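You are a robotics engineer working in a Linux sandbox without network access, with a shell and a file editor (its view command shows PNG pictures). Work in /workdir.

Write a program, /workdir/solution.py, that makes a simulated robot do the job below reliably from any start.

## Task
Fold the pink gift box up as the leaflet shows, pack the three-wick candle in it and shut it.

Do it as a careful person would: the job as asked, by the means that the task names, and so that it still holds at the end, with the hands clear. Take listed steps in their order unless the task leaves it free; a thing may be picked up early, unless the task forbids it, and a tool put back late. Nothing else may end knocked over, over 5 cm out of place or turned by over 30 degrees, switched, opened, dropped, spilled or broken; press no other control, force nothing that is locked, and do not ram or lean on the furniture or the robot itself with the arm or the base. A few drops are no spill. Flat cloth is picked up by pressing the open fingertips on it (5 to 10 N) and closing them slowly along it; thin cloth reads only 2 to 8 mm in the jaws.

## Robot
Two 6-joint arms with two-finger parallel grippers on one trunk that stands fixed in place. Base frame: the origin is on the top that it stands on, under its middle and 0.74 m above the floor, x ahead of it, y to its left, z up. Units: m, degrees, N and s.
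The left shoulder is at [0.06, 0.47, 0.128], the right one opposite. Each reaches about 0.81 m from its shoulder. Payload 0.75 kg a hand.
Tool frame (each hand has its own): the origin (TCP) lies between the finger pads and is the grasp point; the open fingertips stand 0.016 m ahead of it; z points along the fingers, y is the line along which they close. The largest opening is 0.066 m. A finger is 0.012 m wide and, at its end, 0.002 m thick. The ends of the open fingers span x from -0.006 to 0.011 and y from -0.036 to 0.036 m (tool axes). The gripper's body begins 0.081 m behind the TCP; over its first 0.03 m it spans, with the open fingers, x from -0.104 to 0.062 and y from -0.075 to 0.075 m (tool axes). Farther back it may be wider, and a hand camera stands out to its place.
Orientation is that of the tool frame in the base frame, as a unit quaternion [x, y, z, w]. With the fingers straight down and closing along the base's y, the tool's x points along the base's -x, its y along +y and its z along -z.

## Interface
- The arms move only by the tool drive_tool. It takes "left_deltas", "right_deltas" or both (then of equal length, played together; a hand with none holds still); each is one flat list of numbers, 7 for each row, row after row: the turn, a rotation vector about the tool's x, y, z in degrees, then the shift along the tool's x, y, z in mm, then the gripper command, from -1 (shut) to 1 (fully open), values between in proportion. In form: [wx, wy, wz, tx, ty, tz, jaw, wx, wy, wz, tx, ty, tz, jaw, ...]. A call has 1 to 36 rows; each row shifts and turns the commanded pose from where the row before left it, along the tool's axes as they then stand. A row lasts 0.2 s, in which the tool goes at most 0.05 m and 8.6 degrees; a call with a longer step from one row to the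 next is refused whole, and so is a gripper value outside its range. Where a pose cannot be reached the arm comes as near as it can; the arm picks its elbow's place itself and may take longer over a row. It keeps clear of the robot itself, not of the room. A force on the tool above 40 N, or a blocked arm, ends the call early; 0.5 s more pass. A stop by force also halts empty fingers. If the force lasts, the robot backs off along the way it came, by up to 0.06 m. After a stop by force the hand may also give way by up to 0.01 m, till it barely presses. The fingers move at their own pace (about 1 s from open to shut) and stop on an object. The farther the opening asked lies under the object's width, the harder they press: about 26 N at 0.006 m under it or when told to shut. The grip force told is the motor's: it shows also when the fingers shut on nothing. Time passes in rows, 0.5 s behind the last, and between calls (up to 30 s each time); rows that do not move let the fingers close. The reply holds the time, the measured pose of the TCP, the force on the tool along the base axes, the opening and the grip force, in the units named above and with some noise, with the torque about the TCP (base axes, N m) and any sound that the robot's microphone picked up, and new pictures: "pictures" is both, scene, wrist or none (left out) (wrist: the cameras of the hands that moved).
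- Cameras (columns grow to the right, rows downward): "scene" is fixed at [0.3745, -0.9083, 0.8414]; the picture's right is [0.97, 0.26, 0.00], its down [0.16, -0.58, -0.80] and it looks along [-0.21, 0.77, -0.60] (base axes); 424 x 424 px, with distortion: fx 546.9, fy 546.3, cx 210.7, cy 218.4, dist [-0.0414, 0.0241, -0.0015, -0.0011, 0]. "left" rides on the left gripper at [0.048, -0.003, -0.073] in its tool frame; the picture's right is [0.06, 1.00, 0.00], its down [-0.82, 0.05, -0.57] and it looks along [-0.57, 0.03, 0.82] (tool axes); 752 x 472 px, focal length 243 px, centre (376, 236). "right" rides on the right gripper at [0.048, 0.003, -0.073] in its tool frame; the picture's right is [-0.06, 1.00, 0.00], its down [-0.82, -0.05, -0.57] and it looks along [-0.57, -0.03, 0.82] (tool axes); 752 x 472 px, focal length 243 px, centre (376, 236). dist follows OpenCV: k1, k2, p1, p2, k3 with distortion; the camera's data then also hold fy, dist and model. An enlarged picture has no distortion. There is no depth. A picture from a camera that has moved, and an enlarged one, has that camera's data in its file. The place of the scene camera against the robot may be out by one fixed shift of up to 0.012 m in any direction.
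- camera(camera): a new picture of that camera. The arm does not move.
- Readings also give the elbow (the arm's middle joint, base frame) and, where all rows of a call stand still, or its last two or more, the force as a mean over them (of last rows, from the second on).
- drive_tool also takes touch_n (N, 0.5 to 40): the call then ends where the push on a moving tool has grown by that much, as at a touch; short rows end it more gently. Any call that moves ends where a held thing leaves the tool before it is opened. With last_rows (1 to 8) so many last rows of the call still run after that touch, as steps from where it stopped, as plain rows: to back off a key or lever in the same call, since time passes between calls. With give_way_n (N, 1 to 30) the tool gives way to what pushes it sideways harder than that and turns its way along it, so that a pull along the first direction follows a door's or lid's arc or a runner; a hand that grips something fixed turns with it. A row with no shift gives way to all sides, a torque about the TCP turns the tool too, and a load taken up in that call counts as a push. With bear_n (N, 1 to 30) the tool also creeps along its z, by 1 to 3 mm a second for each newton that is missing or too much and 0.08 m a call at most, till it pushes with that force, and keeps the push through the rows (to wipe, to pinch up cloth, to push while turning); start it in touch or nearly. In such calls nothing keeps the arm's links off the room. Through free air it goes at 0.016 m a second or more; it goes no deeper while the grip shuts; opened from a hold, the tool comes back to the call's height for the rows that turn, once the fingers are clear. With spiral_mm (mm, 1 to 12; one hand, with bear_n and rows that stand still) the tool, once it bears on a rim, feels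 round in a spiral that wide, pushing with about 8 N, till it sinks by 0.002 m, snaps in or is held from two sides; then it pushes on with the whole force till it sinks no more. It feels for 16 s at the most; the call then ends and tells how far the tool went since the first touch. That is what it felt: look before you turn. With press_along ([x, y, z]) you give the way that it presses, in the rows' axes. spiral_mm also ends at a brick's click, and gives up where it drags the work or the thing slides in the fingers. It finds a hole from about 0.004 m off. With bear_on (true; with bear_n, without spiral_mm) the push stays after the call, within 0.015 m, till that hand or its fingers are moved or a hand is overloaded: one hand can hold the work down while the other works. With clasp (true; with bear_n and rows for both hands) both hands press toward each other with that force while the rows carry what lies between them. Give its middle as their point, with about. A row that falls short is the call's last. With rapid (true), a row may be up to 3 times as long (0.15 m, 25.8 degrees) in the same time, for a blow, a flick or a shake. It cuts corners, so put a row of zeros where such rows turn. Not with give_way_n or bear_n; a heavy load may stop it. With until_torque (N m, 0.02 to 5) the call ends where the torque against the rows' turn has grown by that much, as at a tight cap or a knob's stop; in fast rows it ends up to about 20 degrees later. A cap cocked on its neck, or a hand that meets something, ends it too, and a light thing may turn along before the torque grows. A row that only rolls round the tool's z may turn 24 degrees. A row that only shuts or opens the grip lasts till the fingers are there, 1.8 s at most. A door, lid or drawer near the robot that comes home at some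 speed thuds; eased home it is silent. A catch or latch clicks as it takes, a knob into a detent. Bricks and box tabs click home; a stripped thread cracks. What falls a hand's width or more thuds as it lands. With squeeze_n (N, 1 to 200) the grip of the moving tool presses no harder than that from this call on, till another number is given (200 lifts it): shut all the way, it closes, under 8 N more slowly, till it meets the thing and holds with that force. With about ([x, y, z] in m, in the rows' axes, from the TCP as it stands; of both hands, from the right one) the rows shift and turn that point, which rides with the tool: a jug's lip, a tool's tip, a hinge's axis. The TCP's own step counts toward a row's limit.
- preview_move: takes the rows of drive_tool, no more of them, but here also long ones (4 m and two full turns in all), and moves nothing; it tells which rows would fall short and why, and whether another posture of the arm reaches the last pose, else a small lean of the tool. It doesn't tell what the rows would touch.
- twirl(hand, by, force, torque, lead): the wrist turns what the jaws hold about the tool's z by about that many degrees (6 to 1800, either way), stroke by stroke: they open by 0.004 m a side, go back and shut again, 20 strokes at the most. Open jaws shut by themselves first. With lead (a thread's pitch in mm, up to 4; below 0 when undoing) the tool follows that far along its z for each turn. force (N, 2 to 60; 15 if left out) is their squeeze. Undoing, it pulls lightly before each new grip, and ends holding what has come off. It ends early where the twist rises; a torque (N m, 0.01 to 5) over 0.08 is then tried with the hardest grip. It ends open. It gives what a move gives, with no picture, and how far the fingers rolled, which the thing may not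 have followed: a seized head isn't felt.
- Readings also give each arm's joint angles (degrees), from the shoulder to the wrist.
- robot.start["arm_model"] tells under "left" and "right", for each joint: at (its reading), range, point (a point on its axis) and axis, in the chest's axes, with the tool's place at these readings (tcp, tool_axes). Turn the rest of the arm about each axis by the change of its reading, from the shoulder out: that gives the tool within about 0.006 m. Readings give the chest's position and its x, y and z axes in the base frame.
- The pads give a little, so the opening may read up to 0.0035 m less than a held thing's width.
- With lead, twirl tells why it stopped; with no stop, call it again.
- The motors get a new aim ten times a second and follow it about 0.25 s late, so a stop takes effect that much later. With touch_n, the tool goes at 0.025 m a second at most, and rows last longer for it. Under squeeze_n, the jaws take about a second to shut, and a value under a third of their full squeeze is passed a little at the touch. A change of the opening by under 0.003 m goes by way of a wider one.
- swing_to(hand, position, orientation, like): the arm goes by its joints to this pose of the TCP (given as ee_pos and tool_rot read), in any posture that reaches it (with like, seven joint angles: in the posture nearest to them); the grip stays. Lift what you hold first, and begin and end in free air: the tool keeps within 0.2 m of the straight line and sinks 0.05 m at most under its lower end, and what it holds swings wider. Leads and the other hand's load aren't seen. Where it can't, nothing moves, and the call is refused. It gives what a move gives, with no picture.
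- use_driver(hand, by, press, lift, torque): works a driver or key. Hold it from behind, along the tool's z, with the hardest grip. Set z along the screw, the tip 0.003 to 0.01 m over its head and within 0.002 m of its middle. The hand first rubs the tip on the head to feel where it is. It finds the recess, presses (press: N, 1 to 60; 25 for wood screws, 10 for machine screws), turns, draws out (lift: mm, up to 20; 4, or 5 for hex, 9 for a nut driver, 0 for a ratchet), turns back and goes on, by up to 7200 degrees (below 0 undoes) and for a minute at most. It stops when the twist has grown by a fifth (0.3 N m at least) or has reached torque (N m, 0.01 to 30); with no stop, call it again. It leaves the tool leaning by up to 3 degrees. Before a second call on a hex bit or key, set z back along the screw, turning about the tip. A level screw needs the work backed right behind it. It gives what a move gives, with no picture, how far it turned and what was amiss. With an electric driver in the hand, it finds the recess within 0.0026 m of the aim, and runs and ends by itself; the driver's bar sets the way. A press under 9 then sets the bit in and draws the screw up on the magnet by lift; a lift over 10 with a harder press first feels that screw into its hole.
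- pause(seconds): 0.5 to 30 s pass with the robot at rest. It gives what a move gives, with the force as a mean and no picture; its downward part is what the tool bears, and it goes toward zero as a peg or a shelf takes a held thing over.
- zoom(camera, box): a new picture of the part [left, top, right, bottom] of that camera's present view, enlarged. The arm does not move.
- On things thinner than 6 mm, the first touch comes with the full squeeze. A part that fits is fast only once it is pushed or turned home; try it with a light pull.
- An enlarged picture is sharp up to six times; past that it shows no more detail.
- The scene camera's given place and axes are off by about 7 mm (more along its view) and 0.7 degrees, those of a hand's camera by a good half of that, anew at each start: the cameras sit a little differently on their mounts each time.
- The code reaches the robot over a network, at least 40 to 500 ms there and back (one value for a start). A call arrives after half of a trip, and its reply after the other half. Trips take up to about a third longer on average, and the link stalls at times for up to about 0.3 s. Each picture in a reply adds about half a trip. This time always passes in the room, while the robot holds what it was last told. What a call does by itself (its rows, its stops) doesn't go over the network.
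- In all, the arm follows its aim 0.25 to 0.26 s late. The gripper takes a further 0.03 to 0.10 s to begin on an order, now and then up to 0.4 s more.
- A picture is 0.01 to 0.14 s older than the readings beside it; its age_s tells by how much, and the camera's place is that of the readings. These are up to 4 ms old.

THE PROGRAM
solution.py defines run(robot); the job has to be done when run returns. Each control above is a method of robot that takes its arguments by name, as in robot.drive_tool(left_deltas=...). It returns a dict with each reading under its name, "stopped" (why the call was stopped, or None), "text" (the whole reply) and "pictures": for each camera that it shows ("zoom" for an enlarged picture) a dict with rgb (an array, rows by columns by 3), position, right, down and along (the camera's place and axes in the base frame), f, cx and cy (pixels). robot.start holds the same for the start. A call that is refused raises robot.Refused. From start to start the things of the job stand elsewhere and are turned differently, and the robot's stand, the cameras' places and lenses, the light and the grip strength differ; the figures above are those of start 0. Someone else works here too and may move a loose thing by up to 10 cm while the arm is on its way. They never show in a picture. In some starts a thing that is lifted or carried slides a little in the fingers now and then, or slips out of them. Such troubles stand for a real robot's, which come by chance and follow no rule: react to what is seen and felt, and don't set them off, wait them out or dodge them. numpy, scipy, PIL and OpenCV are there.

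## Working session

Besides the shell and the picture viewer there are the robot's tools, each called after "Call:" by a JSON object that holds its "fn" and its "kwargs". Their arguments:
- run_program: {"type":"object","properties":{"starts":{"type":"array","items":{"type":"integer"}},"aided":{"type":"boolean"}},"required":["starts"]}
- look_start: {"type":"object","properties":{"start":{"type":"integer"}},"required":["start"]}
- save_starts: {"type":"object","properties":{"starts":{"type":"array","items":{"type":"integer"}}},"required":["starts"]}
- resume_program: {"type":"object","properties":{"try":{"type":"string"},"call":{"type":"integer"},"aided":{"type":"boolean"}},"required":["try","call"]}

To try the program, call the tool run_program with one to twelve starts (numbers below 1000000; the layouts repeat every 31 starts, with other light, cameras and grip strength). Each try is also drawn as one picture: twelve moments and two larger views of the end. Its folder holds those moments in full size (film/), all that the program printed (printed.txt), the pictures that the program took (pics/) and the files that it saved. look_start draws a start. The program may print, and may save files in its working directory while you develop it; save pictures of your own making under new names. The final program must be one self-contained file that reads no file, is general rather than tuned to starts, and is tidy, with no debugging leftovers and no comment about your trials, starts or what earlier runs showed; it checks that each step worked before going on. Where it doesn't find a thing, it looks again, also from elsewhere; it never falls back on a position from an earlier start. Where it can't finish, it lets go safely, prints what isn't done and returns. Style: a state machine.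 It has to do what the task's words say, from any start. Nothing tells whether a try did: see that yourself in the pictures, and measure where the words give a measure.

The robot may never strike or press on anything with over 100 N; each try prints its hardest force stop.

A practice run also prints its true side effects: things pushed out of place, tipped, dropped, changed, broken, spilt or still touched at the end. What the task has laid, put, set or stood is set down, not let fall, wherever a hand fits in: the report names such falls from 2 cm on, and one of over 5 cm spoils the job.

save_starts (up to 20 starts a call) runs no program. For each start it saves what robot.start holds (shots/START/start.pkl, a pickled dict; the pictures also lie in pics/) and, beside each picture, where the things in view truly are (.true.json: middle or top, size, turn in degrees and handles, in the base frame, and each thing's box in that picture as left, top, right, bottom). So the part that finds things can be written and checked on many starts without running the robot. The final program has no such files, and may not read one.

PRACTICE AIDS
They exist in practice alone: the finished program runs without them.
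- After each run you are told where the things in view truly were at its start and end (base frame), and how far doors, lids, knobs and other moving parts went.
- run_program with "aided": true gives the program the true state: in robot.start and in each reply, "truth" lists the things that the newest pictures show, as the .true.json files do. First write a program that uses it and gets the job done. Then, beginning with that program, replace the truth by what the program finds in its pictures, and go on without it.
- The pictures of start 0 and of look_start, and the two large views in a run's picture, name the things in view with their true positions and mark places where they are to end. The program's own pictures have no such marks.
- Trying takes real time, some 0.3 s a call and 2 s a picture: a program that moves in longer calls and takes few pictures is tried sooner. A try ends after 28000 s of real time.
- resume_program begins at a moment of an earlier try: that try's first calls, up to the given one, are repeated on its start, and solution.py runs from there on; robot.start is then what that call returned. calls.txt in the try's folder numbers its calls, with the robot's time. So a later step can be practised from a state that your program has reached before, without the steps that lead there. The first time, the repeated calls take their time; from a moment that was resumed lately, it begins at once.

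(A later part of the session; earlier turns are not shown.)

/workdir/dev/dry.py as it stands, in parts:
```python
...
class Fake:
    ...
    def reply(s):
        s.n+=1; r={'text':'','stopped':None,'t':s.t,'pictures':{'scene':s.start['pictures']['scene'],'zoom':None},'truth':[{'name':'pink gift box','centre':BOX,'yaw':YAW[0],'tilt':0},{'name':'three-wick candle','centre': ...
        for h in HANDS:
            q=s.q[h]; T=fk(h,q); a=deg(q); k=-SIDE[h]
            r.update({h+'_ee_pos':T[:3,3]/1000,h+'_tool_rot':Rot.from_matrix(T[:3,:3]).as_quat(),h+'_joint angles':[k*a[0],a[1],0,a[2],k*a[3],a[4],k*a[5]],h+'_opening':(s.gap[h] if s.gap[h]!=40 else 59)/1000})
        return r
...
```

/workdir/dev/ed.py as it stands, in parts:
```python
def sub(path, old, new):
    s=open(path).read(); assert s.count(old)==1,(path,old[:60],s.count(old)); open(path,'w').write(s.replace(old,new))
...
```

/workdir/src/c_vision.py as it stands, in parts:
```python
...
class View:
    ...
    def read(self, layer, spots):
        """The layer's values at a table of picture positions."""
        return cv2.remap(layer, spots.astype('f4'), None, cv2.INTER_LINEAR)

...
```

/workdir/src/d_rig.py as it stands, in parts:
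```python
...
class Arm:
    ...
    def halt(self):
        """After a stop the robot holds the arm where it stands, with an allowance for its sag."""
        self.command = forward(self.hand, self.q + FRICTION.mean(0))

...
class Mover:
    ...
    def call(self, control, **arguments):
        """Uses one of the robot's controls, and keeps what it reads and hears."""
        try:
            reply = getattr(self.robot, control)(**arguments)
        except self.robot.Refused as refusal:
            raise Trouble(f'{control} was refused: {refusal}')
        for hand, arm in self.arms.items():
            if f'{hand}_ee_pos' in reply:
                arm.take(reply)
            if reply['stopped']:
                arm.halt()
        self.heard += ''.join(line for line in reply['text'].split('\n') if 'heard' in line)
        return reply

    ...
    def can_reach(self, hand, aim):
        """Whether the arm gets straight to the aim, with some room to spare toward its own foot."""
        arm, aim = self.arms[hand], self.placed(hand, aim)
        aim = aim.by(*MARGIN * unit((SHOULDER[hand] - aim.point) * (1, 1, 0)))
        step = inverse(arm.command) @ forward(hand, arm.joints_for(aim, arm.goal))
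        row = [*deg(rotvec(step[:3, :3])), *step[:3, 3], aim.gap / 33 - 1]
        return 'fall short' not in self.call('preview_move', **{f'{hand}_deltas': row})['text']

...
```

```bash
cd /workdir; sed -n 401,800p src/f_steps.py
```

```text
    """Finds the candle on the table, with a hand's camera from one place after another."""
    let_go(rig)
    spots = [(130, 280 * SIDE[hand]) for hand in HANDS] + [(200, 100), (200, -100), (60, 200), (60, -200)]
    for x, y in ([near[:2, 3]] if near is not None else []) + spots:
        hand, rig.frame = LEFT if y > 0 else RIGHT, np.eye(4)
        rig.rest(OTHER[hand])
        lookout = Aim((max(x, 100) + 60, np.clip(abs(y), 200, 260), 150), lean(10, 0, 0), 66)
        rig.swing(hand, lookout)
        rig.go(hand, lookout)
        around = pose(origin=(x, y, CANDLE[2]))
        views = rig.hand_views([hand]) + [rig.scene_view(carry(around, CANDLE_RIM), 150)]
        rig.frame = rig.box.frame
        note_candle(rig, align_candle(search_candle(around, views, 168), views, ON_TABLE))
        if rig.candle is not None:
            return
    raise Trouble('the candle is not to be seen')


def grip_place(hand, top):
    """Place and turn of a candle with this top; of its two turns, the one that is easier on the hand's wrist."""
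    x, y = top[:2, 3]
    easy = deg(np.arctan2(SHOULDER[hand][1] - y, SHOULDER[hand][0] - x)) - 90 * SIDE[hand]
    return vec(x, y, easy + (heading(top) - easy + 90) % 180 - 90)


def candle_hand(rig):
    return LEFT if rig.candle[1, 3] > 0 else RIGHT


def spare_reach(hand, top):
    """By how much a candle is far enough from the arm's foot for the hand, which is wide across it, to grip it."""
    away = top[:2, 3] - SHOULDER[hand][:2]
    return norm(away) - 142 - 45 * min(1, 1.5 * abs(unit(away) @ top[:2, 0]))


def sight_candle(rig, hand, near, slack=ON_TABLE):
    """The candle's top as this hand's camera shows it close to where it is expected; None if it is not there."""
    views = rig.hand_views([hand])
    top = align_candle(near, views, slack)
    if top is None:
        top = align_candle(search_candle(near, views, 16), views, slack)
    return top if top is not None and norm(offset(top, near)[:2]) < 18 else None


def facing_out(hand, point):
    """The frame at this point of the table whose u points away from the arm's foot."""
    x, y = point[:2] - SHOULDER[hand][:2]
    return place(*point[:2], deg(np.arctan2(y, x)))


def clear_of_edge(frame):
    """Whether a candle there keeps to the part of the table that lies under the blank and the robot."""
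    x = carry(frame, CANDLE_RIM)[:, 0]
    return -50 < x.min() and x.max() < 278


def push_candle_out(rig):
    """Pushes a candle that stands too near the arm's foot away, at the best point of its side that is in reach."""
    def worth(push):
        point, normal = push
        lever = np.cross(normal, point)[2]
        share = 40 / (36 ** 2 + lever ** 2)
        end = top @ place(*-36 ** 2 * share * normal[:2], deg(lever * share))
        return spare_reach(hand, end) + 10 * clear_of_edge(end)

    let_go(rig)
    hand = candle_hand(rig)
    rig.frame = facing_out(hand, rig.candle[:3, 3])
    tip = Aim((0, 0, rig.candle[2, 3] - 11), lean(18, 0), 0)
    rig.swing(hand, tip.by(10, 0, 120))
    rig.glide(hand, tip.by(0, 0, 60).but(gap=66))
    top = sight_candle(rig, hand, rig.candle)
    pushes = [] if top is None else sorted(zip(CANDLE_RIM, CANDLE_NORMAL), key=worth, reverse=True)
    for point, normal in pushes:
        start, end = carry(top, [point + 14 * normal, point - 40 * normal])
        rig.frame = facing_out(hand, start)
        if norm((start - SHOULDER[hand])[:2]) > 112 and rig.can_reach(hand, tip):
            rig.glide(hand, tip.by(0, 0, 28))
            rig.go(hand, tip, step=5)
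            rig.ride({hand: tip}, facing_out(hand, end), step=6)
            break
    rig.lift_off(hand, 90)
    find_candle(rig, rig.candle)


def take_candle(rig, hand):
    """Grips the candle across its middle and lifts it a little; tells whether it did, else it finds the candle anew."""
    let_go(rig)
    seen = rig.candle
    rig.frame = place(*grip_place(hand, seen))
    grip = Aim((0, 0, seen[2, 3] - 20), lean(0, 0, 90), 66)
    rig.swing(hand, grip.by(0, 0, 120))
    if not rig.can_reach(hand, grip):
        push_candle_out(rig)
        return False
    for height in (60, 32):
        rig.glide(hand, grip.by(0, 0, height))
        seen = sight_candle(rig, hand, seen)
        if seen is None:
            break
        turn = heading(rig.frame)
        rig.frame = place(*seen[:2, 3], turn + (heading(seen) - turn + 90) % 180 - 90)
    else:
        rig.go(hand, grip.by(0, 0, 26), grip, step=6)
        if rig.reached(hand).point[2] < grip.point[2] + 7:
            rig.go(hand, grip.but(gap=0), step=40)
            rig.go(hand, grip.but(gap=0).by(0, 0, 14), step=6)
            if has_candle(rig, hand):
                rig.candle, rig.carrier = None, hand
                return True
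            rig.go(hand, grip.but(gap=0), grip, step=10)
    rig.go(hand, grip.by(0, 0, 130))
    find_candle(rig, rig.candle)
    return False


def has_candle(rig, hand):
    return abs(rig.arms[hand].opening - CANDLE[1] + 1) < 5


def carry_candle(rig, hand, *goals):
    """Takes the candle that the hand holds low over the table through these places and turns."""
    carried = rig.now(hand)
    for goal in goals:
        rig.ride({hand: carried}, place(*goal))
        if not has_candle(rig, hand):
            raise Trouble('the candle has slipped out of the fingers')


def set_candle_down(rig):
    """Sets the candle down on the table where the hand is, or beside the box if it is over that."""
    hand, rig.carrier = rig.carrier, None
    if hand and has_candle(rig, hand):
        rig.frame = rig.box.frame
        aim = rig.now(hand)
        if rig.seated and aim.point[1] < 170:
            rig.go(hand, aim.but(point=(*aim.point[:2], 105)), aim.but(point=(20, 200, 105)), step=14)
            aim = rig.now(hand)
        down = aim.but(point=(*aim.point[:2], 13))
        rig.go(hand, down.by(0, 0, 12), step=14)
        rig.go(hand, down, step=4)
        rig.go(hand, down.but(gap=66), down.but(gap=66).by(0, 0, 120), step=20)


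def distance_to(outline, points):
    """The least distance of the points from the outline; below zero inside it."""
    return -max(cv2.pointPolygonTest(outline.astype('f4'), (float(x), float(y)), True) for x, y in points[:, :2])


def room_for(rig, frame):
    """How far a candle there would be from where the blank is yet to slide, and from where the hands work later."""
    rim, start = carry(frame, CANDLE_RIM), rig.box.frame
    way = [nudged(start, offset(STATION['front'], start) * share) for share in np.linspace(0, 1, 5)]
    swept = np.vstack([carry(each, RIM[::6]) for each in way])
    covered = np.vstack([rim, frame[None, :3, 3]])
    return norm(swept[:, None, :2] - covered[:, :2], axis=2).min(), distance_to(WORK_AREA, rim)


def candle_in_the_way(rig):
    from_blank, from_work = room_for(rig, rig.candle)
    return from_blank < 14 if len(rig.blanks) < 2 and not at_station(rig, 'front') else from_work < 0


def at_station(rig, wall):
    return apart(rig.box.frame, STATION[wall]) < 18


def park_candle(rig):
    """Sets the candle down clear of the blank and, if it can be, of the work."""
    hand = candle_hand(rig)
    shoulder = SHOULDER[hand]

    def worth(frame):
        from_foot = norm((carry(frame, CANDLE_RIM) - shoulder)[:, :2], axis=1).min()
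        if spare_reach(hand, frame) < 5 or from_foot < 115 or not clear_of_edge(frame):
            return -np.inf
        from_blank, from_work = room_for(rig, frame)
        return (20 * min(from_blank, 24) + 2 * np.clip(from_work, -60, 20) + min(spare_reach(hand, frame), 30)
                + min(frame[0, 3], 30))

    spot = max(places_around(place(110, shoulder[1] * .7, 0), 140, 20, 75, 15), key=worth)
    if take_candle(rig, hand):
        start, end = vec(*rig.frame[:2, 3], heading(rig.frame)), grip_place(hand, spot)
        carry_candle(rig, hand, (start + end) / 2, end)
        set_candle_down(rig)
        find_candle(rig, spot)
        rig.look()


def pack_candle(rig):
    """Brings the candle up beside the box, sees how it lies in the hand, and sets it in, leaning clear of the lid."""
    hand = candle_hand(rig)
    if apart(rig.box.frame, BENCH) > 40:
        hold(rig, OTHER[hand])
    if not take_candle(rig, hand):
        return
    box = rig.box.frame
    x, y, _ = carry(box, (20, 255 * SIDE[hand], 0))
    abreast = rig.frame[0, 3], max(rig.frame[1, 3], y, key=abs), heading(rig.frame)
    carry_candle(rig, hand, abreast, (x, y, heading(box)))
    rig.frame = box
    rig.confirm(OTHER[hand])
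    grip = rig.placed(hand, rig.reached(hand)).point
    top = sight_candle(rig, hand, pose(box[:3, :3], grip + 20 * Z), IN_HAND)
    if top is None or top[2, 3] - grip[2] < 9 or top[2, 2] < cos(6):
        raise Trouble('the candle has slid in the fingers')
    _, along, rise = (grip - top[:3, 3]) @ box[:3, :3]
    inside = Aim((0, along * SIDE[hand], CANDLE[2] + 4 + rise), lean(8, 0, 90), 0)
    rig.go(hand, inside.by(20, 185, 78), inside.by(16, 0, 78), inside.by(0, 0, 68), step=16)
    if not has_candle(rig, hand):
        raise Trouble('the candle has slipped out of the fingers')
    rig.confirm(OTHER[hand])
    rig.go(hand, inside.by(0, 0, 12), step=14)
    rig.go(hand, inside, step=4)
    inside, rig.carrier = inside.but(gap=59), None
    rig.go(hand, inside, step=20)
    rig.go(hand, inside.by(4, 0, 30), inside.by(20, 0, 70), step=14)
    top = sight_candle(rig, hand, box @ pose(origin=(0, 0, CANDLE[2] + 3)))
    rig.go(hand, inside.by(40, 150, 110))
    rig.look({'lid': 0})
    note_candle(rig, top)


# ---------------------------------------------------------------------------------------------- steps: the lid

SHUT = {'lid': 90, 'tuck': 90, 'back': 90, 'front': 89}


def bend_flap(rig, hand, flap):
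    """Pinches a flap of the lid and turns it about its crease; a push would only move the loose lid."""
    hold(rig, OTHER[hand])
    panel, spot, skew, peak = {'tuck': ('tuck', (-239, 2, 1.5), 42, 116),
                               'wing': ('left wing', (-172, 107, 1.5), 18, 108)}[flap]
    crease, angles = panel.replace(LEFT, hand), rig.box.angles

    def pinch(angle, gap=0):
        """The lid leans back as the tuck flap comes round, which keeps the hand off the box."""
        lid = np.interp(angle, (65, peak), (angles['lid'], -16)) if flap == 'tuck' else angles['lid']
        frame = folded({**angles, 'lid': lid, panel: angle})[NAMES.index(panel)]
        return Aim(spot, tool_axes((cos(skew), -sin(skew), 0), -Y), gap).within(frame)

    first = angles[crease]
    astride = pinch(first, 32)
    rig.swing(hand, astride.drawn_back(90))
    rig.glide(hand, astride.drawn_back(50), astride)
    rig.go(hand, pinch(first), step=20)
    if rig.arms[hand].opening < .8:
        raise Trouble(f'the {crease} is not between the fingers')
    rig.go(hand, *map(pinch, (*np.linspace(first, peak, 7), 80, .54 * peak)), step=8, turn=5)
    loose = pinch(peak / 2, 28)
    rig.go(hand, loose, loose.drawn_back(55), loose.drawn_back(85).by(0, 20, 10), step=14)
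    rig.look({crease: .48 * peak, 'lid': angles['lid']})


@contextmanager
def steadied(rig, hand):
    """Keeps the box from sliding, with a fingertip on a side's ridge, which is clear of the lid."""
    let_go(rig)
    ridge = Aim((20, 83.5, 56), lean(0, 35), 0)
    rig.swing(hand, ridge.by(10, 60, 70))
    rig.confirm(hand)
    rig.glide(hand, ridge.by(0, 0, 10))
    rig.go(hand, ridge, ridge.but(push=(0, -3, -8)), step=4)
    yield
    rig.lift_off(hand, 40, (0, 60, 40))


def open_lid(rig, hand):
    """Pushes a lid back that has sprung half open, to make room for folding its flaps in."""
    def at_edge(tip, ahead=0):
        tuck = folded({**rig.box.angles, 'lid': tip})[NAMES.index('tuck')]
        return Aim(carry(tuck, (-258, 8, 1.5)) + (ahead, 0, -18), lean(25, 15, 0), 0)

    start = at_edge(rig.box.angles['lid'], 30)
    with steadied(rig, OTHER[hand]):
        rig.swing(hand, start.by(20, 30, 70))
        rig.glide(hand, start)
        rig.go(hand, *map(at_edge, np.linspace(rig.box.angles['lid'], -28, 7)), step=8)
        rig.go(hand, at_edge(-10), at_edge(5, 10), at_edge(5, 60).by(0, 30, 30), step=14)
    rig.look({'lid': -4, 'back': 90, 'tuck': 42})


def lid_frame(tip, back=90):
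    """Takes aims written for an upright lid to the lid as it is when tipped forward by so much."""
    lid = NAMES.index('lid')
    return folded({**FLAT, 'back': back, 'lid': tip})[lid] @ inverse(folded({**FLAT, 'back': 90})[lid])


def on_wing(angle, reach=33, off=0):
    """One fingertip behind a wing at this angle, the other behind the lid."""
    tip = vec(-54 + reach * sin(angle) - (2 + off) * cos(angle), 77 + reach * cos(angle) + (2 + off) * sin(angle),
              np.interp(angle, (30, 120, 170), (98, 102, 112)))
    gap = np.interp(angle, (0, 90, 165), (16, 8, 1.5)) + max(0, tip[0] + 54)
    return Aim(tip - X * gap / 2, lean(0, np.interp(angle, (0, 150), (34, 54)), 270), gap)


def fold_wing(rig, hand):
    """Rolls a bent wing over until it nearly lies on the lid, so that it springs back to a right angle."""
    hold(rig, OTHER[hand])
    angles = rig.box.angles
    lid, first = lid_frame(angles['lid'], angles['back']), np.clip(angles[f'{hand} wing'] - 10, 0, 90)
    start = on_wing(first, 33, 18).within(lid)
    rig.swing(hand, start.by(50, 80, 55))
    rig.glide(hand, start.by(0, 50, 20), start)
    rig.work(hand, *(on_wing(angle).within(lid).but(push=2 * vec(cos(angle), -sin(angle), 0))
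                     for angle in (first, 60, 78, 96, 115) if angle >= first),
             *(on_wing(*stage).within(lid) for stage in ((135, 34), (152, 38), (165, 45))))
    rig.go(hand, *(on_wing(*stage).within(lid) for stage in ((150, 36), (130, 36), (100, 38), (90, 38, 14))), step=10)
    rig.go(hand, on_wing(90, 38, 40).within(lid).by(0, 10, 25), on_wing(90, 38, 60).within(lid).by(60, 20, 40))
    rig.look({f'{hand} wing': 87})


def astride_lid(turn):
    """The hand's axes, turned forward by so much from along an upright lid, and the way to its front finger."""
    return rot(Y * rad(turn)) @ lean(0, 18, 90), vec(cos(turn), 0, -sin(turn))


def on_tuck(angle, off=0):
    """One fingertip on the tuck flap of an upright lid, the other behind the lid."""
    reach, turn, spare = (np.interp(angle, (40, 85, 110), values)
                          for values in ((34, 32, 30), (-5, -26, -36), (14, 10, 0)))
    tip = vec(-54 + reach * sin(angle) - (1.5 + off) * cos(angle), 8,
              159.2 + reach * cos(angle) + (1.5 + off) * sin(angle))
    axes, across = astride_lid(turn)
    gap = max(0, tip[0] + 55.5) / across[0] + spare
    return Aim(tip - across * gap / 2, axes, gap, vec(1.1, 0, -2.2) * ramp(angle, 60, 108))


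def on_lid(tip, force=0, gap=60, turn=6):
    """The back fingertip on the lid, which is tipped by so much, and the other one ahead of it."""
    axes, across = astride_lid(turn - tip)
    return Aim(vec(-55.5, 8, 128.5) + across * gap / 2, axes, gap).within(lid_frame(tip)).pressing(force)


def shut_lid(rig, hand):
    """Folds the tuck flap in under the lid, lowers the lid until its flaps are in the box, and presses it home."""
    def tucked(angle, tip):
        return on_tuck(angle).within(lid_frame(tip))

    angles = rig.box.angles
    lid, first = lid_frame(angles['lid'], angles['back']), np.clip(angles['tuck'] - 8, 30, 64)
    start = on_tuck(first, 16).within(lid).pressing(0)
    with steadied(rig, OTHER[hand]):
        rig.swing(hand, start.by(50, 60, 60))
        rig.glide(hand, start.by(0, 0, 25), start)
        way = [on_tuck(first).within(lid),
               *(tucked(angle, angles['lid'] + more) for angle, more in ((68, 4), (82, 10), (96, 16), (110, 26)))]
        for fold in (109, 117, 125):
            rig.go(hand, *way, tucked(fold, 56), tucked(fold, 68), on_lid(75, 1.5, 37, 16), step=9, turn=5)
            if rig.reached(hand).point[2] < rig.now(hand).point[2] + 10:
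                break
            way = [tucked(fold, 64), tucked(fold, 52)]
        else:
            raise Trouble('the flaps of the lid do not go into the box')
        rig.go(hand, on_lid(75, 1.5, 40), step=5, turn=5)
        press_home(rig, hand)
    rig.look(SHUT)


def press_home(rig, hand):
    """Presses the lid down with one finger, and draws the front wall up to the tuck flap with the other."""
    rig.go(hand, on_lid(76, 2), on_lid(84, 3), on_lid(91, 7), on_lid(93, 12, turn=18), step=5)
    rig.go(hand, on_lid(93, 12, 26, 18), step=10)
    lifted = rig.reached(hand).but(gap=26).by(4, 0, 13)
    rig.go(hand, lifted, step=12)
    rig.go(hand, lifted.by(10, 0, 8).but(gap=40), lifted.by(10, 0, 60).but(gap=46), lifted.by(26, 120, 90))


def press_lid(rig, hand):
    """Presses a lid home whose flaps are in the box."""
    let_go(rig)
    rig.swing(hand, on_lid(74).by(20, 40, 90))
    rig.confirm(hand)
    rig.glide(hand, on_lid(74).by(0, 0, 20))
    press_home(rig, hand)
    rig.look(SHUT)
```

```bash
cd /workdir; cat src/e_look.py src/g_main.py
```

```text
# ----------------------------------------------------------------------------------------------------- looking

REST = Aim((250, 200, 150), lean(0, 30, 90), 66)
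LOOKOUT = Aim((310, 230, 180), lean(14, 22, 70), 66)
ARM_SLACK = np.r_[[3.] * 6, .6, .6, .6, .25, .25, .25, 1.5, 2, 2.5]
SCENE_SLACK = vec(15, 15, 15, .7, .7, .7)


@dataclass
class Sighting:
    """Where a camera stood, seen from the flat blank in one of its places, with the weights of that measurement."""
    camera: str
    joints: np.ndarray
    blank: int
    frame: np.ndarray
    weights: np.ndarray


def sight_blank(box, view, noise):
    """The frame and the weights of a sighting; None if the view shows too little of the blank."""
    box = search_box(box, [view], 48, 16)
    _, fitting, told = align(box, [view], [1e-3] * 6, {}, (20, 14, 10, 7, 5, 3, 2, 2))
    if fitting < 120:
        return None
    axes = np.kron(np.eye(2), box.frame[:3, :3])
    spread = np.linalg.inv(axes.T @ told[-6:, -6:] @ axes + 1e-4 * np.eye(6)) + np.diag(np.repeat(noise, 3) ** 2)
    return inverse(box.frame) @ view.camera, np.linalg.cholesky(np.linalg.inv(spread)).T


class Rig(Mover):
    """The arms and the cameras, with what they last showed of the box and the candle."""

    def __init__(self, robot):
        super().__init__(robot)
        self.given_scene = given_camera(robot.start['pictures']['scene'])
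        self.overview = View(robot.start['pictures']['scene'], self.given_scene, (0, 0))
        self.mounts, self.sightings, self.blanks = {}, [], []
        self.box = self.candle = self.holder = self.carrier = None
        self.pressed, self.seated = set(), set()
        self.table_level, self.most_upright = 0, 90
        self.packed = self.upset = False

    def rest(self, *hands, spot=REST):
        """Takes the hands out to where their cameras overlook the work."""
        frame, self.frame = self.frame, np.eye(4)
        try:
            for hand in hands:
                if self.now(hand).rows_to(spot.but(gap=self.now(hand).gap), 5, 2) > 1:
                    self.swing(hand, spot)
                self.arms[hand].aim = self.arms[hand].aim.but(gap=66)
        finally:
            self.frame = frame

    def hand_pictures(self, hands):
        return self.play({hand: [self.arms[hand].aim] for hand in hands}, pictures='wrist')['pictures']

    def hand_views(self, hands):
        pictures = self.hand_pictures(hands)
        return [View(pictures[hand], self.arms[hand].camera(self.arms[hand].q), (.8, .15)) for hand in hands]

    def scene_view(self, points, margin, slack=(.3, .015)):
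        """An enlarged picture of the scene camera that takes in the points, with a margin round them."""
        spots, size = self.overview.project(points), min(self.overview.pink.shape) - 1
        scale = self.overview.focal / norm(np.mean(points, 0) - self.overview.camera[:3, 3])
        half = np.clip(np.ptp(spots, axis=0).max() / 2 + margin * scale, 36, size / 2)
        middle = np.clip((spots.min(0) + spots.max(0)) / 2, half, size - half)
        picture = self.call('zoom', camera='scene', box=np.r_[middle - half, middle + half].astype(int).tolist())
        picture = picture['pictures']['zoom']
        return View(picture, self.overview.camera @ inverse(self.given_scene) @ given_camera(picture), slack)

    def survey(self, tour):
        """Pictures the flat blank from the poses of the tour, and learns from that how arms and cameras are off."""
        x, y = self.box.frame[:2, 3]
        self.frame = place(np.clip(x, 200, 240), np.clip(y, -60, 60), 0)
        shots = []
        for aim in tour:
            self.go_both({hand: aim for hand in HANDS}, step=35, free=True)
            pictures = self.hand_pictures(HANDS)
            shots += [(hand, arm.q, pictures[hand]) for hand, arm in self.arms.items()]
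        self.rest(*HANDS)
        for hand, arm in self.arms.items():
            if hand not in self.mounts:
                arm.mount = self.mounts[hand] = true_mount([shot[2] for shot in shots if shot[0] == hand], arm.mount)
        found = [(hand, q, sight_blank(self.box, View(picture, self.arms[hand].camera(q), (25, 5)), (.5, .12)))
                 for hand, q, picture in shots]
        found.append(('scene', None, sight_blank(self.box, self.scene_view(self.box.face_points(), 70, (15, 1)),
                                                 (.3, .005))))
        fresh = [Sighting(camera, q, len(self.blanks), *seen) for camera, q, seen in found if seen]
        blanks, agree = self.calibrate(self.sightings + fresh, self.blanks + [self.box.frame])
        fresh = [seen for seen, agrees in zip(fresh, agree[len(self.sightings):]) if agrees]
        if min(sum(seen.camera == hand for seen in fresh) for hand in HANDS) < .6 * len(tour):
            raise Trouble('the pictures of the blank do not agree')
        self.sightings, self.blanks = self.sightings + fresh, blanks
        self.believe(Box(blanks[-1], self.box.angles))

    def calibrate(self, sightings, blanks):
        """Fits joint offsets, camera mounts and the blank's places; gives those, and which sightings agree."""
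        slack = np.r_[ARM_SLACK, ARM_SLACK, SCENE_SLACK, np.tile((60, 60, 8), len(blanks))]

        def adopt(values):
            for arm, own in zip(self.arms.values(), values[:30].reshape(2, 15)):
                arm.bias, arm.shift = rad(own[:6]), own[12:] - 2 * Z
                arm.mount = nudged(self.mounts[arm.hand], own[6:12])
            self.overview.camera = nudged(self.given_scene, values[30:36])
            return [nudged(frame, (x, y, 0, 0, 0, turn))
                    for frame, (x, y, turn) in zip(blanks, values[36:].reshape(-1, 3))]

        def misses(values):
            frames, out = adopt(values), []
            for seen in sightings:
                arm = self.arms.get(seen.camera)
                camera = arm.camera(seen.joints) if arm else self.overview.camera
                out += [*seen.weights @ offset(seen.frame, inverse(frames[seen.blank]) @ camera)]
            return np.array(out)

        total = np.zeros(len(slack))
        for width in (60, 20, 10, 10):
            miss = misses(total)
            rows = np.array([(miss - misses(total + step)) * 1e3 for step in np.eye(len(slack)) * 1e-3]).T
            total += robust_step(rows, miss, np.ones(len(miss)), width, total, slack)[0]
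        agree = norm(misses(total).reshape(-1, 6), axis=1) < 6
        for arm in self.arms.values():
            arm.aim = arm.aim_at(arm.goal, arm.aim.gap)
        return adopt(total), agree

    def believe(self, box):
        self.frame = place(*box.frame[:2, 3], heading(box.frame))
        self.box = Box(self.frame, box.angles)

    def look(self, expected=None):
        """Measures the box, with the free hands at rest; expected gives the creases that were worked on."""
        expected = expected or {}
        before = Box(self.frame, self.box.angles)
        starts = [before.bent(expected), before] if expected else [before]
        free = [hand for hand in HANDS if hand != self.holder]
        locked = [name for name in CREASES if name.split()[0] in self.seated and 'wing' not in name]
        self.rest(*free)
        views = self.hand_views(free) + [self.scene_view(starts[0].face_points(), 25)]
        found = track(starts, views, expected, locked)
        if not found:
            self.rest(*free, spot=LOOKOUT)
            views = self.hand_views(free) + [self.scene_view(starts[0].face_points(), 130)]
            self.rest(*free)
            found = track([*starts, *(search_box(box, views, 128, 40) for box in starts)], views, CREASES)
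        if not found:
            self.box = starts[0]
            raise Trouble('the box is not as it should be')
        self.seated = {hand for hand in self.seated if found.angles[f'{hand} outer'] > 80}
        self.believe(found)

    def confirm(self, hand):
        """Makes sure with this hand's camera, just before the box is touched, that it is still in its place."""
        views = self.hand_views([hand])
        found = settle(self.box, views, dict.fromkeys(CREASES, 1), (14, 9, 6, 4, 3, 2))
        if agreement(found, views) < .3 or apart(found.frame, self.frame) > 10:
            raise Trouble('the box has moved')

# ----------------------------------------------------------------------------------------------- state machine
# Each state has a function that names the step, with its arguments, that the things as last seen still need, or
# None once the state's goal is met. Every step ends with a look, so a step that has failed is named again.

def back_away(rig):
    """Lets go, and takes both hands up and out to their places of rest."""
    set_candle_down(rig)
    rig.holder, rig.frame = None, np.eye(4)
    for hand in HANDS:
        aim = rig.reached(hand)
        aim = aim.but(gap=min(66, aim.gap + 20))
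        if aim.point[2] < 140 or aim.point[1] < 150:
            out = aim.drawn_back(40)
            out = out.but(point=(*out.point[:2], max(out.point[2], 110)))
            rig.go(hand, aim, step=20, squeeze_n=FULL_GRIP)
            rig.go(hand, aim.drawn_back(40), out, out.by(20, max(0, 190 - out.point[1]), 30), step=14)
        rig.rest(hand)


def recover(rig):
    """After trouble: backs away and measures the whole box anew."""
    back_away(rig)
    if rig.blanks:
        rig.frame = rig.box.frame
        rig.look(rig.box.angles)
    rig.upset = False


def with_candle(rig, action):
    """That step, unless the candle must first be brought to where it can be gripped."""
    return action if spare_reach(candle_hand(rig), rig.candle) > 0 else push_candle_out,


def rolled_sides(rig):
    return [side for side in HANDS if rig.box.angles[f'{side} outer'] > 80 and rig.box.angles[f'{side} top'] > 55]


def finding(rig):
    if not rig.blanks:
        return find_blank,
    if rig.candle is None:
        return find_candle,


def clearing(rig):
    if len(rig.seated) < 2 and candle_in_the_way(rig):
        return with_candle(rig, park_candle)


def raising_walls(rig):
    angles = rig.box.angles
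    if angles['front'] < 50:
        if not at_station(rig, 'front'):
            return drag_blank,
        if len(rig.blanks) < 2:
            return survey_again,
    elif angles['back'] < 50 and not at_station(rig, 'back'):
        return slide_to_back_station,
    for wall in WALLS:
        if angles[wall] < 50:
            return (raise_wall if angles[f'right {wall} ear'] > 12 else flip_ear), wall


def folding_ears(rig):
    for side in HANDS:
        for wall in WALLS:
            if side not in rolled_sides(rig) and rig.box.angles[f'{side} {wall} ear'] < 65:
                return fold_ear, side, wall


def closing_sides(rig):
    angles, rolled = rig.box.angles, rolled_sides(rig)
    for side in (RIGHT, LEFT):
        if not rolled and angles['back'] < min(84, rig.most_upright - 2):
            return right_back_wall, side
        if side not in rolled:
            return (roll_side if angles[f'{side} outer'] > 25 else raise_side), side
        if side not in rig.seated:
            return (squeeze_side if side in rig.pressed else seat_side), side


def packing(rig):
    if not rig.packed:
        return with_candle(rig, pack_candle)


def folding_flaps(rig):
    angles = rig.box.angles
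    if angles['lid'] > 62:
        return None
    if angles['lid'] > 27:
        return open_lid, RIGHT
    for side in HANDS:
        if angles[f'{side} wing'] < 35:
            return bend_flap, side, 'wing'
        if angles[f'{side} wing'] < 78:
            return fold_wing, side
    if angles['tuck'] < 48:
        return bend_flap, RIGHT, 'tuck'


def shutting(rig):
    angles = rig.box.angles
    if angles['lid'] + angles['back'] < 177.5:
        return (press_lid if angles['lid'] > 62 else shut_lid), RIGHT


STATES = {finding: 'find the blank and the candle',
          clearing: 'take the candle out of the way',
          raising_walls: 'raise the front and the back wall',
          folding_ears: 'fold the four ears in',
          closing_sides: 'roll the sides over the ears until their tabs click',
          packing: 'set the candle in the box',
          folding_flaps: 'fold the wings and the tuck flap of the lid',
          shutting: 'shut the lid'}
USUAL_TRIES = 4
MORE_TRIES = {find_candle: 10, push_candle_out: 6, park_candle: 6, pack_candle: 8, drag_blank: 6, flip_ear: 7,
              right_back_wall: 6, seat_side: 6, recover: 15}


def transition(rig, state):
    """The next state and its step: the first state whose goal is not met, or none. Trouble is cleared up first."""
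    if rig.upset:
        return state, (recover,)
    for state in STATES:
        if step := state(rig):
            return state, step
    return None, None


def give_up(rig, state):
    """Lets go safely, and prints the goals that are not met."""
    rig.stops = 0
    try:
        back_away(rig)
    except Trouble as trouble:
        print(f'back_away: {trouble}')
    goals = list(STATES.values())
    print('Not done:', '; '.join(goals[goals.index(STATES[state]):]))


def run(robot):
    """Does step after step until all goals are met, or until one step has failed too often."""
    rig, tries = Rig(robot), Counter()
    state, step = transition(rig, finding)
    while state:
        action, *arguments = step
        tries[step] += 1
        if tries[step] > MORE_TRIES.get(action, USUAL_TRIES):
            return give_up(rig, state)
        rig.stops = 0
        try:
            action(rig, *arguments)
        except Trouble as trouble:
            print(f'{action.__name__}: {trouble}')
            rig.upset = True
        state, step = transition(rig, state)
    print('The candle is packed and the box is shut.')
```

```bash
cd /workdir; cat src/z_debug.py; cat dev/mkd.py dev/mk2.sh dev/sm.py dev/lg.sh dev/ed.py; ls runs | tail -30
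```

```text
# ==DEBUG==
import pickle, time, sys, traceback, base64
LOG = open('log.txt', 'w')
REC = open('rec.pkl', 'wb')
SNAP = open('snaps.pkl', 'wb')
OPT = dict(truth=False, stop=None, state=None, film=())
TN = {'front wall': 'front', 'back wall': 'back', 'lid': 'lid', 'tuck flap': 'tuck'}
for _a, _b in (('right', 'left'), ('left', 'right')):
    for _c, _d in (('front ear', 'front ear'), ('back ear', 'back ear'), ('lid wing', 'wing'), ('outer wall', 'outer'), ('wall top', 'top'), ('inner wall', 'inner')):
        TN[_a + ' ' + _c] = _b + ' ' + _d
class D: n = 0; t = 0; ang = {}; box = candle = None; g = None; fresh = {}; step = ''
def log(*a): print(f'[{D.n} {D.t:.0f}s]', *a, file=LOG, flush=True)
def short(k): return ''.join(w[0].upper() if w in HANDS else w[0] if len(k.split()) == 3 and w != 'ear' else w[:3] for w in k.split())
def angs(a, ref=None, lim=3): return ' '.join(f'{short(k)}={a[k]:.0f}' for k in a if abs(a[k] - (ref or FLAT)[k]) > lim)
def xyh(F): return np.round([*F[:2, 3], heading(F)], 1).tolist()
def tplace(t): return place(*np.array(t['centre'][:2]) * 1000, t['yaw'] - 90) if t else np.eye(4)
def take_truth(r):
    for t in r.get('truth') or ():
        k = t['name'].replace('pink gift box ', '')
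        if k in TN: D.ang[TN[k]] = t['now']; D.fresh[TN[k]] = D.n
        elif k == 'pink gift box': D.box = t
        elif 'candle' in k: D.candle = t
_call = Mover.call
def call(g, control, **k):
    if control == 'drive_tool' and 'pictures' not in k and any(f in D.step for f in OPT['film']): k['pictures'] = 'scene'; film = True
    else: film = False
    f = sys._getframe(1); names = []
    while f: names.append(f.f_code.co_name); f = f.f_back
    if control == 'drive_tool' and set(names) & set(OPT.get('split', '').split(',')) and 'glide' not in names and 'look' not in names and 'hold' not in names and 'let_go' not in names and names.count('call') < 2:
        keys = [x for x in k if x.endswith('_deltas')]; rows = int(OPT.get('rows', 3)) * 7
        for i in range(0, len(k[keys[0]]), rows):
            r = call(g, control, **{**k, 'pictures': 'wrist', **{x: k[x][i:i + rows] for x in keys}})
            log('        at', *[f'{h[0]}{g.reached(h).point.round().astype(int).tolist()}' for h in HANDS])
            if r['stopped']: break
        return r
    D.n += 1
    r = _call(g, control, **k); D.t = r.get('t', D.t); before = dict(D.ang); take_truth(r)
    for c, p in (r.get('pictures') or {}).items(): p['file'] = f'{D.n:03d}_{c}'
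    if r['stopped']: log('   STOP', sys._getframe(2).f_code.co_name, r['stopped'][:120])
    for line in r['text'].split('\n'):
        if 'heard' in line: log('  ', line[:100])
        if re.search('short|reach|near as', line) and 'every row' not in line: log('   SHORT', control, line[:300])
    if control in ('drive_tool', 'swing_to'):
        f = sys._getframe(1)
        while f and ('rig' not in f.f_locals or f.f_code.co_name[0] == '<'): f = f.f_back
        at = f and f'{f.f_code.co_name}:{f.f_lineno}'; moved = [h for h in HANDS if h + '_deltas' in k or k.get('hand') == h]
        pickle.dump(dict(kind='move', n=D.n, at=at, ang=dict(D.ang), tbox=D.box, tcandle=D.candle, frame=g.box and g.box.frame, hands={h: (a.tool(a.q), a.opening) for h, a in g.arms.items()}), REC)
        if control == 'drive_tool':
            box = xyh(tplace(D.box)); shifted = norm(np.subtract(box, getattr(D, 'lastbox', box))) > 1.9; D.lastbox = box
            log('     .', at, angs(D.ang, {**FLAT, **before}, 1.4), f'box{box}' if shifted else '', *[f"| {h[0]} g{g.arms[h].opening:.0f} e{(g.reached(h).point - g.now(h).point).round().astype(int).tolist()} F{np.round(r[h + '_ft_force']).astype(int).tolist()}".replace(', ', ',') for h in moved])
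    return r
Mover.call = call
_vinit = View.__init__
def vinit(v, picture, camera, slack): _vinit(v, picture, camera, slack); v.file = picture.get('file', '000_scene'); v.first = camera.copy()
View.__init__ = vinit
def record(kind, views, **k):
    g = D.g
    pickle.dump(dict(kind=kind, n=D.n, step=D.step, views=[(v.file, v.first, v.slack[::3], v.focal, v.centre + .5) for v in views], ang=dict(D.ang), fresh=dict(D.fresh), tbox=D.box, tcandle=D.candle,
                     candle=g.candle, packed=g.packed, holder=g.holder, hands={h: (a.tool(a.q), a.opening) for h, a in g.arms.items()}, **k), REC); REC.flush()
_track = track
def track(starts, views, unsure, *a):
    t0 = time.process_time(); prior = starts[0]
    found = _track(starts, views, unsure, *a); raw = found
    fresh = {n: v for n, v in D.ang.items() if D.fresh[n] >= D.n - 2}
    if OPT['truth'] and found: found = found.bent(fresh)
    record('track', views, frame=prior.frame, angles=dict(prior.angles), before=dict(starts[-1].angles), unsure=list(unsure), fixed=a and list(a[0]), found=raw and (raw.frame, raw.angles))
    log('  track', len(views), 'prior', xyh(prior.frame), 'got', found and xyh(found.frame), 'true', xyh(tplace(D.box)), f'cpu {time.process_time() - t0:.1f}', raw and f'agree {agreement(raw, views):.2f}',
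        '\n        saw', raw and angs(raw.angles, {**FLAT, **getattr(D, 'told', {})}, 1.5), '| off', raw and fresh and angs({n: raw.angles[n] - fresh[n] for n in fresh}, None, 3))
    if raw: D.told = dict(raw.angles)
    return found
_agree = agreement
def agreement(box, views):
    out = _agree(box, views)
    if sys._getframe(1).f_code.co_name == 'confirm':
        record('confirm', views, frame=D.g.frame, angles=box.angles, found=(box.frame, box.angles)); log(f'  confirm {out:.2f} apart {apart(box.frame, D.g.frame):.1f}')
    return out
_alc = align_candle
def align_candle(top, views, *a, **k):
    found = _alc(top, views, *a, **k); record('candle', views, frame=top, found=found)
    log('  candle', 'got', found is not None and xyh(found), found is not None and round(found[2, 3]), 'true', D.candle and (xyh(tplace(D.candle)), D.candle['centre'][2], D.candle['tilt']))
    return found
_cal = Rig.calibrate
def calibrate(g, sightings, blanks):
    out = _cal(g, sightings, blanks)
    log('  calib', len(sightings), out[1].astype(int), xyh(out[0][-1]), 'true', xyh(tplace(D.box)), *[f'{h[0]} {deg(a.bias).round(1)} {a.shift.round(1)}' for h, a in g.arms.items()])
    return out
Rig.calibrate = calibrate
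_next = transition
def transition(g, state):
    state, s = _next(g, state); D.step = ' '.join([s[0].__name__, *map(str, s[1:])]) if s else 'end'; log('==', D.step)
    st = {k: v for k, v in vars(g).items() if k not in ('robot', 'overview', 'arms', 'box', 'sightings')}
    st.update(arms={h: {**vars(a), 'aim': vars(a.aim)} for h, a in g.arms.items()}, box=g.box and vars(g.box), sightings=[vars(x) for x in g.sightings],
              over=(g.overview.camera, g.overview.focal, g.overview.centre), n=D.n, ang=D.ang, fresh=D.fresh, step=D.step)
    pickle.dump(st, SNAP); SNAP.flush()
    D.steps = getattr(D, 'steps', 0) + 1
    if s and OPT['stop'] and OPT['stop'] in D.step or D.steps > int(OPT.get('steps', 999)): return None, None
    return state, s
_rinit = Rig.__init__
def rinit(g, robot):
    D.g = g
    if not OPT['state']:
        _rinit(g, robot); take_truth(robot.start); log('start', xyh(tplace(D.box)), 'candle', xyh(tplace(D.candle)), 'scene', g.given_scene[:3, 3].round()); return
    st = pickle.loads(base64.b64decode(OPT['state'])); D.n, D.ang, D.fresh = st.pop('n'), st.pop('ang'), st.pop('fresh'); st.pop('step')
    camera, focal, centre = st.pop('over'); g.overview = View(dict(rgb=np.zeros((424, 424, 3), 'u1'), f=focal, cx=centre[0] + .5, cy=centre[1] + .5), camera, (0, 0))
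    vars(g).update(st); g.robot = robot; g.box = g.box and Box(**g.box); g.sightings = [Sighting(**x) for x in g.sightings]
    for h, v in list(g.arms.items()):
        a = g.arms[h] = Arm.__new__(Arm); vars(a).update(v); a.aim = Aim(**a.aim)
    for k, v in OPT.get('attrs', {}).items(): vars(g).setdefault(k, v)
Rig.__init__ = rinit
_print = print
def print(*a, **k):
    if 'file' not in k: log('PRINT', *a)
    else: _print(*a, **k)
_run = run
def run(robot):
    try: _run(robot)
    except Exception: log('CRASH', traceback.format_exc())
    log('finished', angs(D.ang))
"mkd.py key=value ... [from=TRY:STEPTEXT[:k]] : debug build"
import sys,pickle,base64,glob,subprocess
subprocess.run(['/workdir/dev/mk2.sh','z_debug.py']); opt={}
for a in sys.argv[1:]:
    k,v=a.split('=',1)
    if k=='from':
        t,n=v.split(':'); d=glob.glob(f'/workdir/runs/{t}*')[0]; f=open(d+'/snaps.pkl','rb'); S={}
        while True:
            try: x=pickle.load(f); S[x['n']]=x
            except EOFError: break
        x=S[int(n)]; opt['state']=base64.b64encode(pickle.dumps(x)); print(d.split('/')[-1],x['n'],x['step'])
    else: opt[k]=v.split(',') if k=='film' else eval(v) if k=='attrs' else v
open('/workdir/solution.py','a').write(f'OPT.update({opt!r})\n'+(open(opt['patch']).read() if 'patch' in opt else ''))
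#!/bin/bash
# mk2.sh [extra files] : solution.py from src
cd /workdir/src; cat a_base.py b_box.py c_vision.py c_track.py d_rig.py e_look.py f_steps.py g_main.py "$@" > ../solution.py; python3 -m py_compile ../solution.py
"sm.py RUN [starts]: one-line-per-step summary"
import sys,glob,re
for d in sorted(glob.glob(f'/workdir/runs/{sys.argv[1]}_start*')):
    if sys.argv[2:] and d.split('start')[-1] not in sys.argv[2:]: continue
    print('#####',d.split('/')[-1]); out=[]
    for l in open(d+'/log.txt'):
        m=re.match(r'\[(\d+) (\d+)s\] (.*)',l)
        if not m: continue
        t=m[3].strip()
        if t.startswith('=='): out.append(f'{m[1]}:'+t[3:].replace('left','L').replace('right ','R ').replace(' right',' R').replace('front','f').replace('back','b').replace(' ','.'))
        elif t.startswith('PRINT'): out.append('<<'+t[6:].split(' - ')[-1][:60]+'>>')
        elif t.startswith('STOP'): out.append(f'!{m[1]}'+('held' if 'left the' in t else 'force' if 'force' in t else 'blocked'))
        elif 'heard' in t: out.append('('+t.split(':')[-1].strip()+')')
        elif t.startswith(('CRASH','finished')): out.append(t)
    print(' '.join(out))
#!/bin/bash
# lg.sh TRY [from-pattern] : compact log
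sed -n "/${2:-.}/,\$p" /workdir/runs/$1*/log.txt | sed 's/ prior.*true/ /; s/\[\([0-9]*\) [0-9]*s\]/\1/; s/  */ /g; s/; the commanded.*//' | cut -c1-150
def sub(path, old, new):
    s=open(path).read(); assert s.count(old)==1,(path,old[:60],s.count(old)); open(path,'w').write(s.replace(old,new))
def between(path, a, b, new):
    s=open(path).read(); i=s.index(a); j=s.index(b,i) if b else len(s); open(path,'w').write(s[:i]+new+s[j:])
F='/workdir/src/f_steps.py'; G='/workdir/src/g_main.py'; L='/workdir/src/e_look.py'; R='/workdir/src/d_rig.py'; V='/workdir/src/c_vision.py'; T='/workdir/src/c_track.py'
080_start14
080_start15
080_start16
080_start18
080_start20
081_start14
082_start14
083_start14
084_start14
085_start14
086_start14
087_start21
087_start23
087_start24
087_start25
087_start26
087_start27
088_start59
088_start61
088_start62
088_start68
088_start69
088_start70
088_start71
088_start73
088_start75
088_start79
089_start71
090_start71
091_start71
```

```bash
cd /workdir; sed -i 's/aim.by(\*MARGIN \* unit/aim.by(*10 * unit/' src/d_rig.py; grep -n "10 \* unit" src/d_rig.py; ls runs/091_start71; head -c 1500 runs/091_start71/calls.txt; echo; dev/lg.sh 091_start71 | head -70; grep -l "out of reach" runs/*/calls.txt | head
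```

```text
189:        aim = aim.by(*10 * unit((SHOULDER[hand] - aim.point) * (1, 1, 0)))
calls.txt
film
film.png
log.txt
pics
printed.txt
rec.pkl
snaps.pkl
solution.py
1 3.0 s swing_to
2 5.3 s swing_to
3 6.4 s drive_tool
4 7.1 s zoom
5 10.7 s drive_tool
6 11.8 s drive_tool
7 14.9 s drive_tool
8 15.9 s drive_tool
9 20.2 s drive_tool
10 21.2 s drive_tool
11 24.4 s drive_tool
12 25.6 s drive_tool
13 28.6 s drive_tool
14 29.7 s drive_tool
15 33.2 s swing_to
16 36.3 s swing_to
17 39.2 s zoom
18 41.4 s swing_to
19 43.3 s swing_to
20 44.3 s drive_tool
21 45.3 s drive_tool
22 45.9 s zoom
23 49.7 s swing_to
24 52.5 s swing_to
25 53.5 s drive_tool
26 55.9 s drive_tool
27 57.4 s drive_tool
28 60.1 s drive_tool
29 61.3 s drive_tool
30 62.8 s drive_tool
31 64.7 s drive_tool
32 67.3 s swing_to
33 69.6 s swing_to
34 71.2 s drive_tool
35 69.5 s zoom
36 71.6 s swing_to
37 73.4 s drive_tool
38 74.5 s drive_tool
39 75.2 s preview_move
40 77.5 s drive_tool
41 78.6 s drive_tool
42 81.2 s drive_tool
43 82.5 s drive_tool
44 84.2 s drive_tool
45 86.8 s swing_to
46 89.9 s drive_tool
47 91.0 s drive_tool
48 91.5 s zoom
49 94.9 s swing_to
50 96.8 s drive_tool
51 97.8 s drive_tool
52 98.4 s preview_move
53 98.7 s preview_move
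54 99.2 s preview_move
55 101.5 s drive_tool
56 103.6 s drive_tool
57 106.3 s drive_tool
58 107.7 s drive_tool
59 109.3 s drive_tool
60 112.0 s swing_to
61 115.2 s drive_tool
62 116.2 s drive_tool
63 116.8 s zoom

35 == push_candle_out
37 . push_candle_out:1524 | l g66 e[0,0,1] F[-1,-2,6]
38 . sight_candle:1491 | l g66 e[-1,0,0] F[2,-1,6]
38 candle got [132.6, 342.2, -73.4] 34 true None
40 . push_candle_out:1531 | l g0 e[3,-1,3] F[5,-8,2]
41 SHORT drive_tool left hand out of reach, approached as far as the arm can: row 1 (row 1: the arm would meet the robot's body; short by 0.01 m and 2
41 . push_candle_out:1532 | l g0 e[3,-1,31] F[7,-8,0]
42 . push_candle_out:1533 | l g0 e[5,-1,35] F[-5,8,-1]
43 . push_candle_out:1535 | l g0 e[6,-3,35] F[0,1,-8]
44 . push_candle_out:1535 | l g0 e[4,-4,35] F[1,0,-8]
46 . find_candle:1462 | l g66 e[0,2,-2] F[-1,1,-4]
47 . find_candle:1464 | l g66 e[0,2,-2] F[0,2,-2]
48 candle got [133.1, 341.4, -73.4] 35 true None
48 == push_candle_out
50 . push_candle_out:1524 | l g66 e[-1,0,0] F[1,0,6]
51 . sight_candle:1491 | l g66 e[-1,0,0] F[1,0,5]
51 candle got [132.5, 342.2, -73.3] 34 true None
52 SHORT preview_move left hand would fall short: row 1 (row 1: the arm would meet the robot's body; short by 0.022 m and 4.0 degrees; no clear postur
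53 SHORT preview_move left hand would fall short: row 1 (row 1: the arm would meet the robot's body; short by 0.014 m and 3.0 degrees; no clear postur
55 . push_candle_out:1531 | l g0 e[0,0,0] F[1,-3,4]
56 . push_candle_out:1532 | l g0 e[1,1,1] F[-1,-1,15]
57 . push_candle_out:1533 | l g0 e[1,1,1] F[-7,10,6]
58 . push_candle_out:1535 | l g0 e[2,2,2] F[1,1,-8]
59 . push_candle_out:1535 | l g0 e[1,2,2] F[0,0,-7]
61 . find_candle:1462 | l g66 e[-1,2,-2] F[-2,0,-5]
62 . find_candle:1464 | l g66 e[-1,2,-2] F[-1,0,-4]
63 candle got [135.2, 306.1, 84.8] 36 true None
63 == push_candle_out
63 PRINT The candle is packed and the box is shut.
63 finished 
```

```bash
cd /workdir; grep -m1 "SHORT drive" runs/091_start71/log.txt; python3 - <<'E'
exec(open('dev/ed.py').read())
sub(R,"""            if reply['stopped']:
                arm.halt()
        self.heard""","""            if reply['stopped'] or f'{hand} hand out of reach' in reply['text']:
                arm.halt()
        self.heard""")
E
python3 dev/mkd.py from=088_start71:35 stop=flip_ear "attrs={'most_upright':90}"
```

```text
[41 79s]    SHORT drive_tool left hand out of reach, approached as far as the arm can: row 1 (row 1: the arm would meet the robot's body; short by 0.01 m and 2.0 degrees)
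088_start71 35 draw_candle_out
```

Call:
{"fn": "resume_program", "kwargs": {"try": "088_start71", "call": 35, "aided": true}}

```text
start 71: the program ran to its end; ended at 189 s after 62 calls; force stops 0; side effects: none; picture: runs/092_start71/film.png
truly, at the start (base frame, m): pink gift box middle [0.156, -0.062, 0.002], turned 66.0 degrees; three-wick candle middle [0.136, 0.343, 0.017], turned 17.0 degrees; pink gift box inside top [0.153, -0.061, 0.003], turned 66.0 degrees; pink gift box right front ear middle [0.273, 0.004, 0.002], turned to -0.0 degrees (shut 90.0, open 0.0); pink gift box front wall middle [0.229, -0.095, 0.002], turned to 0.0 degrees (shut 90.0, open 0.0); pink gift box right outer wall middle [0.204, 0.042, 0.002], turned to -0.0 degrees (shut 90.0, open 0.0); pink gift box right wall top middle [0.217, 0.07, 0.002], turned to 0.0 degrees (shut 90.0, open 0.0); pink gift box right inner wall middle [0.229, 0.096, 0.002], turned to 0.0 degrees (shut 90.0, open 0.0); pink gift box left front ear middle [0.184, -0.194, 0.002], turned to -0.0 degrees (shut 90.0, open 0.0); pink gift box right back ear middle [0.129, 0.069, 0.002], turned to 0.0 degrees (shut 90.0, open 0.0); pink gift box back wall middle [0.083, -0.029, 0.002], turned to -0.0 degrees (shut 90.0, open 0.0); pink gift box left outer wall middle [0.109, -0.167, 0.002], turned to -0.0 degrees (shut 90.0, open 0.0); pink gift box left wall top middle [0.096, -0.194, 0.002], turned to 0.0 degrees (shut 90.0, open 0.0); pink gift box right lid wing middle [0.05, 0.092, 0.002], turned to 0.0 degrees (shut 90.0, open 0.0); pink gift box left back ear middle [0.039, -0.128, 0.002], turned to 0.0 degrees (shut 90.0, open 0.0); pink gift box left inner wall middle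 [0.084, -0.221, 0.002], turned to 0.0 degrees (shut 90.0, open 0.0)
truly, at the end (base frame, m): pink gift box middle [0.174, -0.015, 0.002], turned 95.0 degrees; three-wick candle middle [0.033, 0.251, 0.017], turned -150.0 degrees; pink gift box inside top [0.17, -0.015, 0.003], turned 95.0 degrees; pink gift box left inner wall middle [0.19, -0.189, 0.002], turned to -0.0 degrees (shut 90.0, open 0.0); pink gift box left wall top middle [0.187, -0.159, 0.002], turned to 1.1 degrees (shut 90.0, open 0.0); pink gift box left front ear middle [0.263, -0.116, 0.002], turned to 0.2 degrees (shut 90.0, open 0.0); pink gift box left outer wall middle [0.184, -0.13, 0.002], turned to -0.0 degrees (shut 90.0, open 0.0); pink gift box right inner wall middle [0.159, 0.158, 0.002], turned to -0.0 degrees (shut 90.0, open 0.0); pink gift box right front ear middle [0.243, 0.1, 0.002], turned to 0.1 degrees (shut 90.0, open 0.0); pink gift box right wall top middle [0.161, 0.129, 0.002], turned to 1.1 degrees (shut 90.0, open 0.0); pink gift box right outer wall middle [0.164, 0.099, 0.002], turned to -0.0 degrees (shut 90.0, open 0.0); pink gift box left back ear middle [0.105, -0.13, 0.002], turned to 0.1 degrees (shut 90.0, open 0.0); pink gift box front wall middle [0.254, -0.008, 0.002], turned to 0.2 degrees (shut 90.0, open 0.0); pink gift box right back ear middle [0.086, 0.086, 0.002], turned to 0.1 degrees (shut 90.0, open 0.0); pink gift box left lid wing middle [0.023, -0.125, 0.002], turned to 0.2 degrees (shut 90.0, open 0.0); pink gift box back wall middle [0.094, -0.022, 0.002], turned to -0.0 degrees (shut 90.0, open 0.0)
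truly, parts that move: pink gift box right front ear turns from 90 (shut) to 0 (open) degrees: -0 at the start, -0 to 0.1 on the way, 0.1 at the end; pink gift box front wall turns from 90 (shut) to 0 (open) degrees: 0 at the start, 0 to 0.2 on the way, 0.2 at the end; pink gift box right outer wall turns from 90 (shut) to 0 (open) degrees: -0 at the start, -0 to -0 on the way, -0 at the end; pink gift box right wall top turns from 90 (shut) to 0 (open) degrees: 0 at the start, 0 to 1.1 on the way, 1.1 at the end; pink gift box right inner wall turns from 90 (shut) to 0 (open) degrees: 0 at the start, 0 to 0 on the way, -0 at the end; pink gift box left front ear turns from 90 (shut) to 0 (open) degrees: -0 at the start, -0 to 0.2 on the way, 0.2 at the end; pink gift box right back ear turns from 90 (shut) to 0 (open) degrees: 0 at the start, 0 to 0.1 on the way, 0.1 at the end; pink gift box back wall turns from 90 (shut) to 0 (open) degrees: -0 at the start, -0 to -0 on the way, -0 at the end
```

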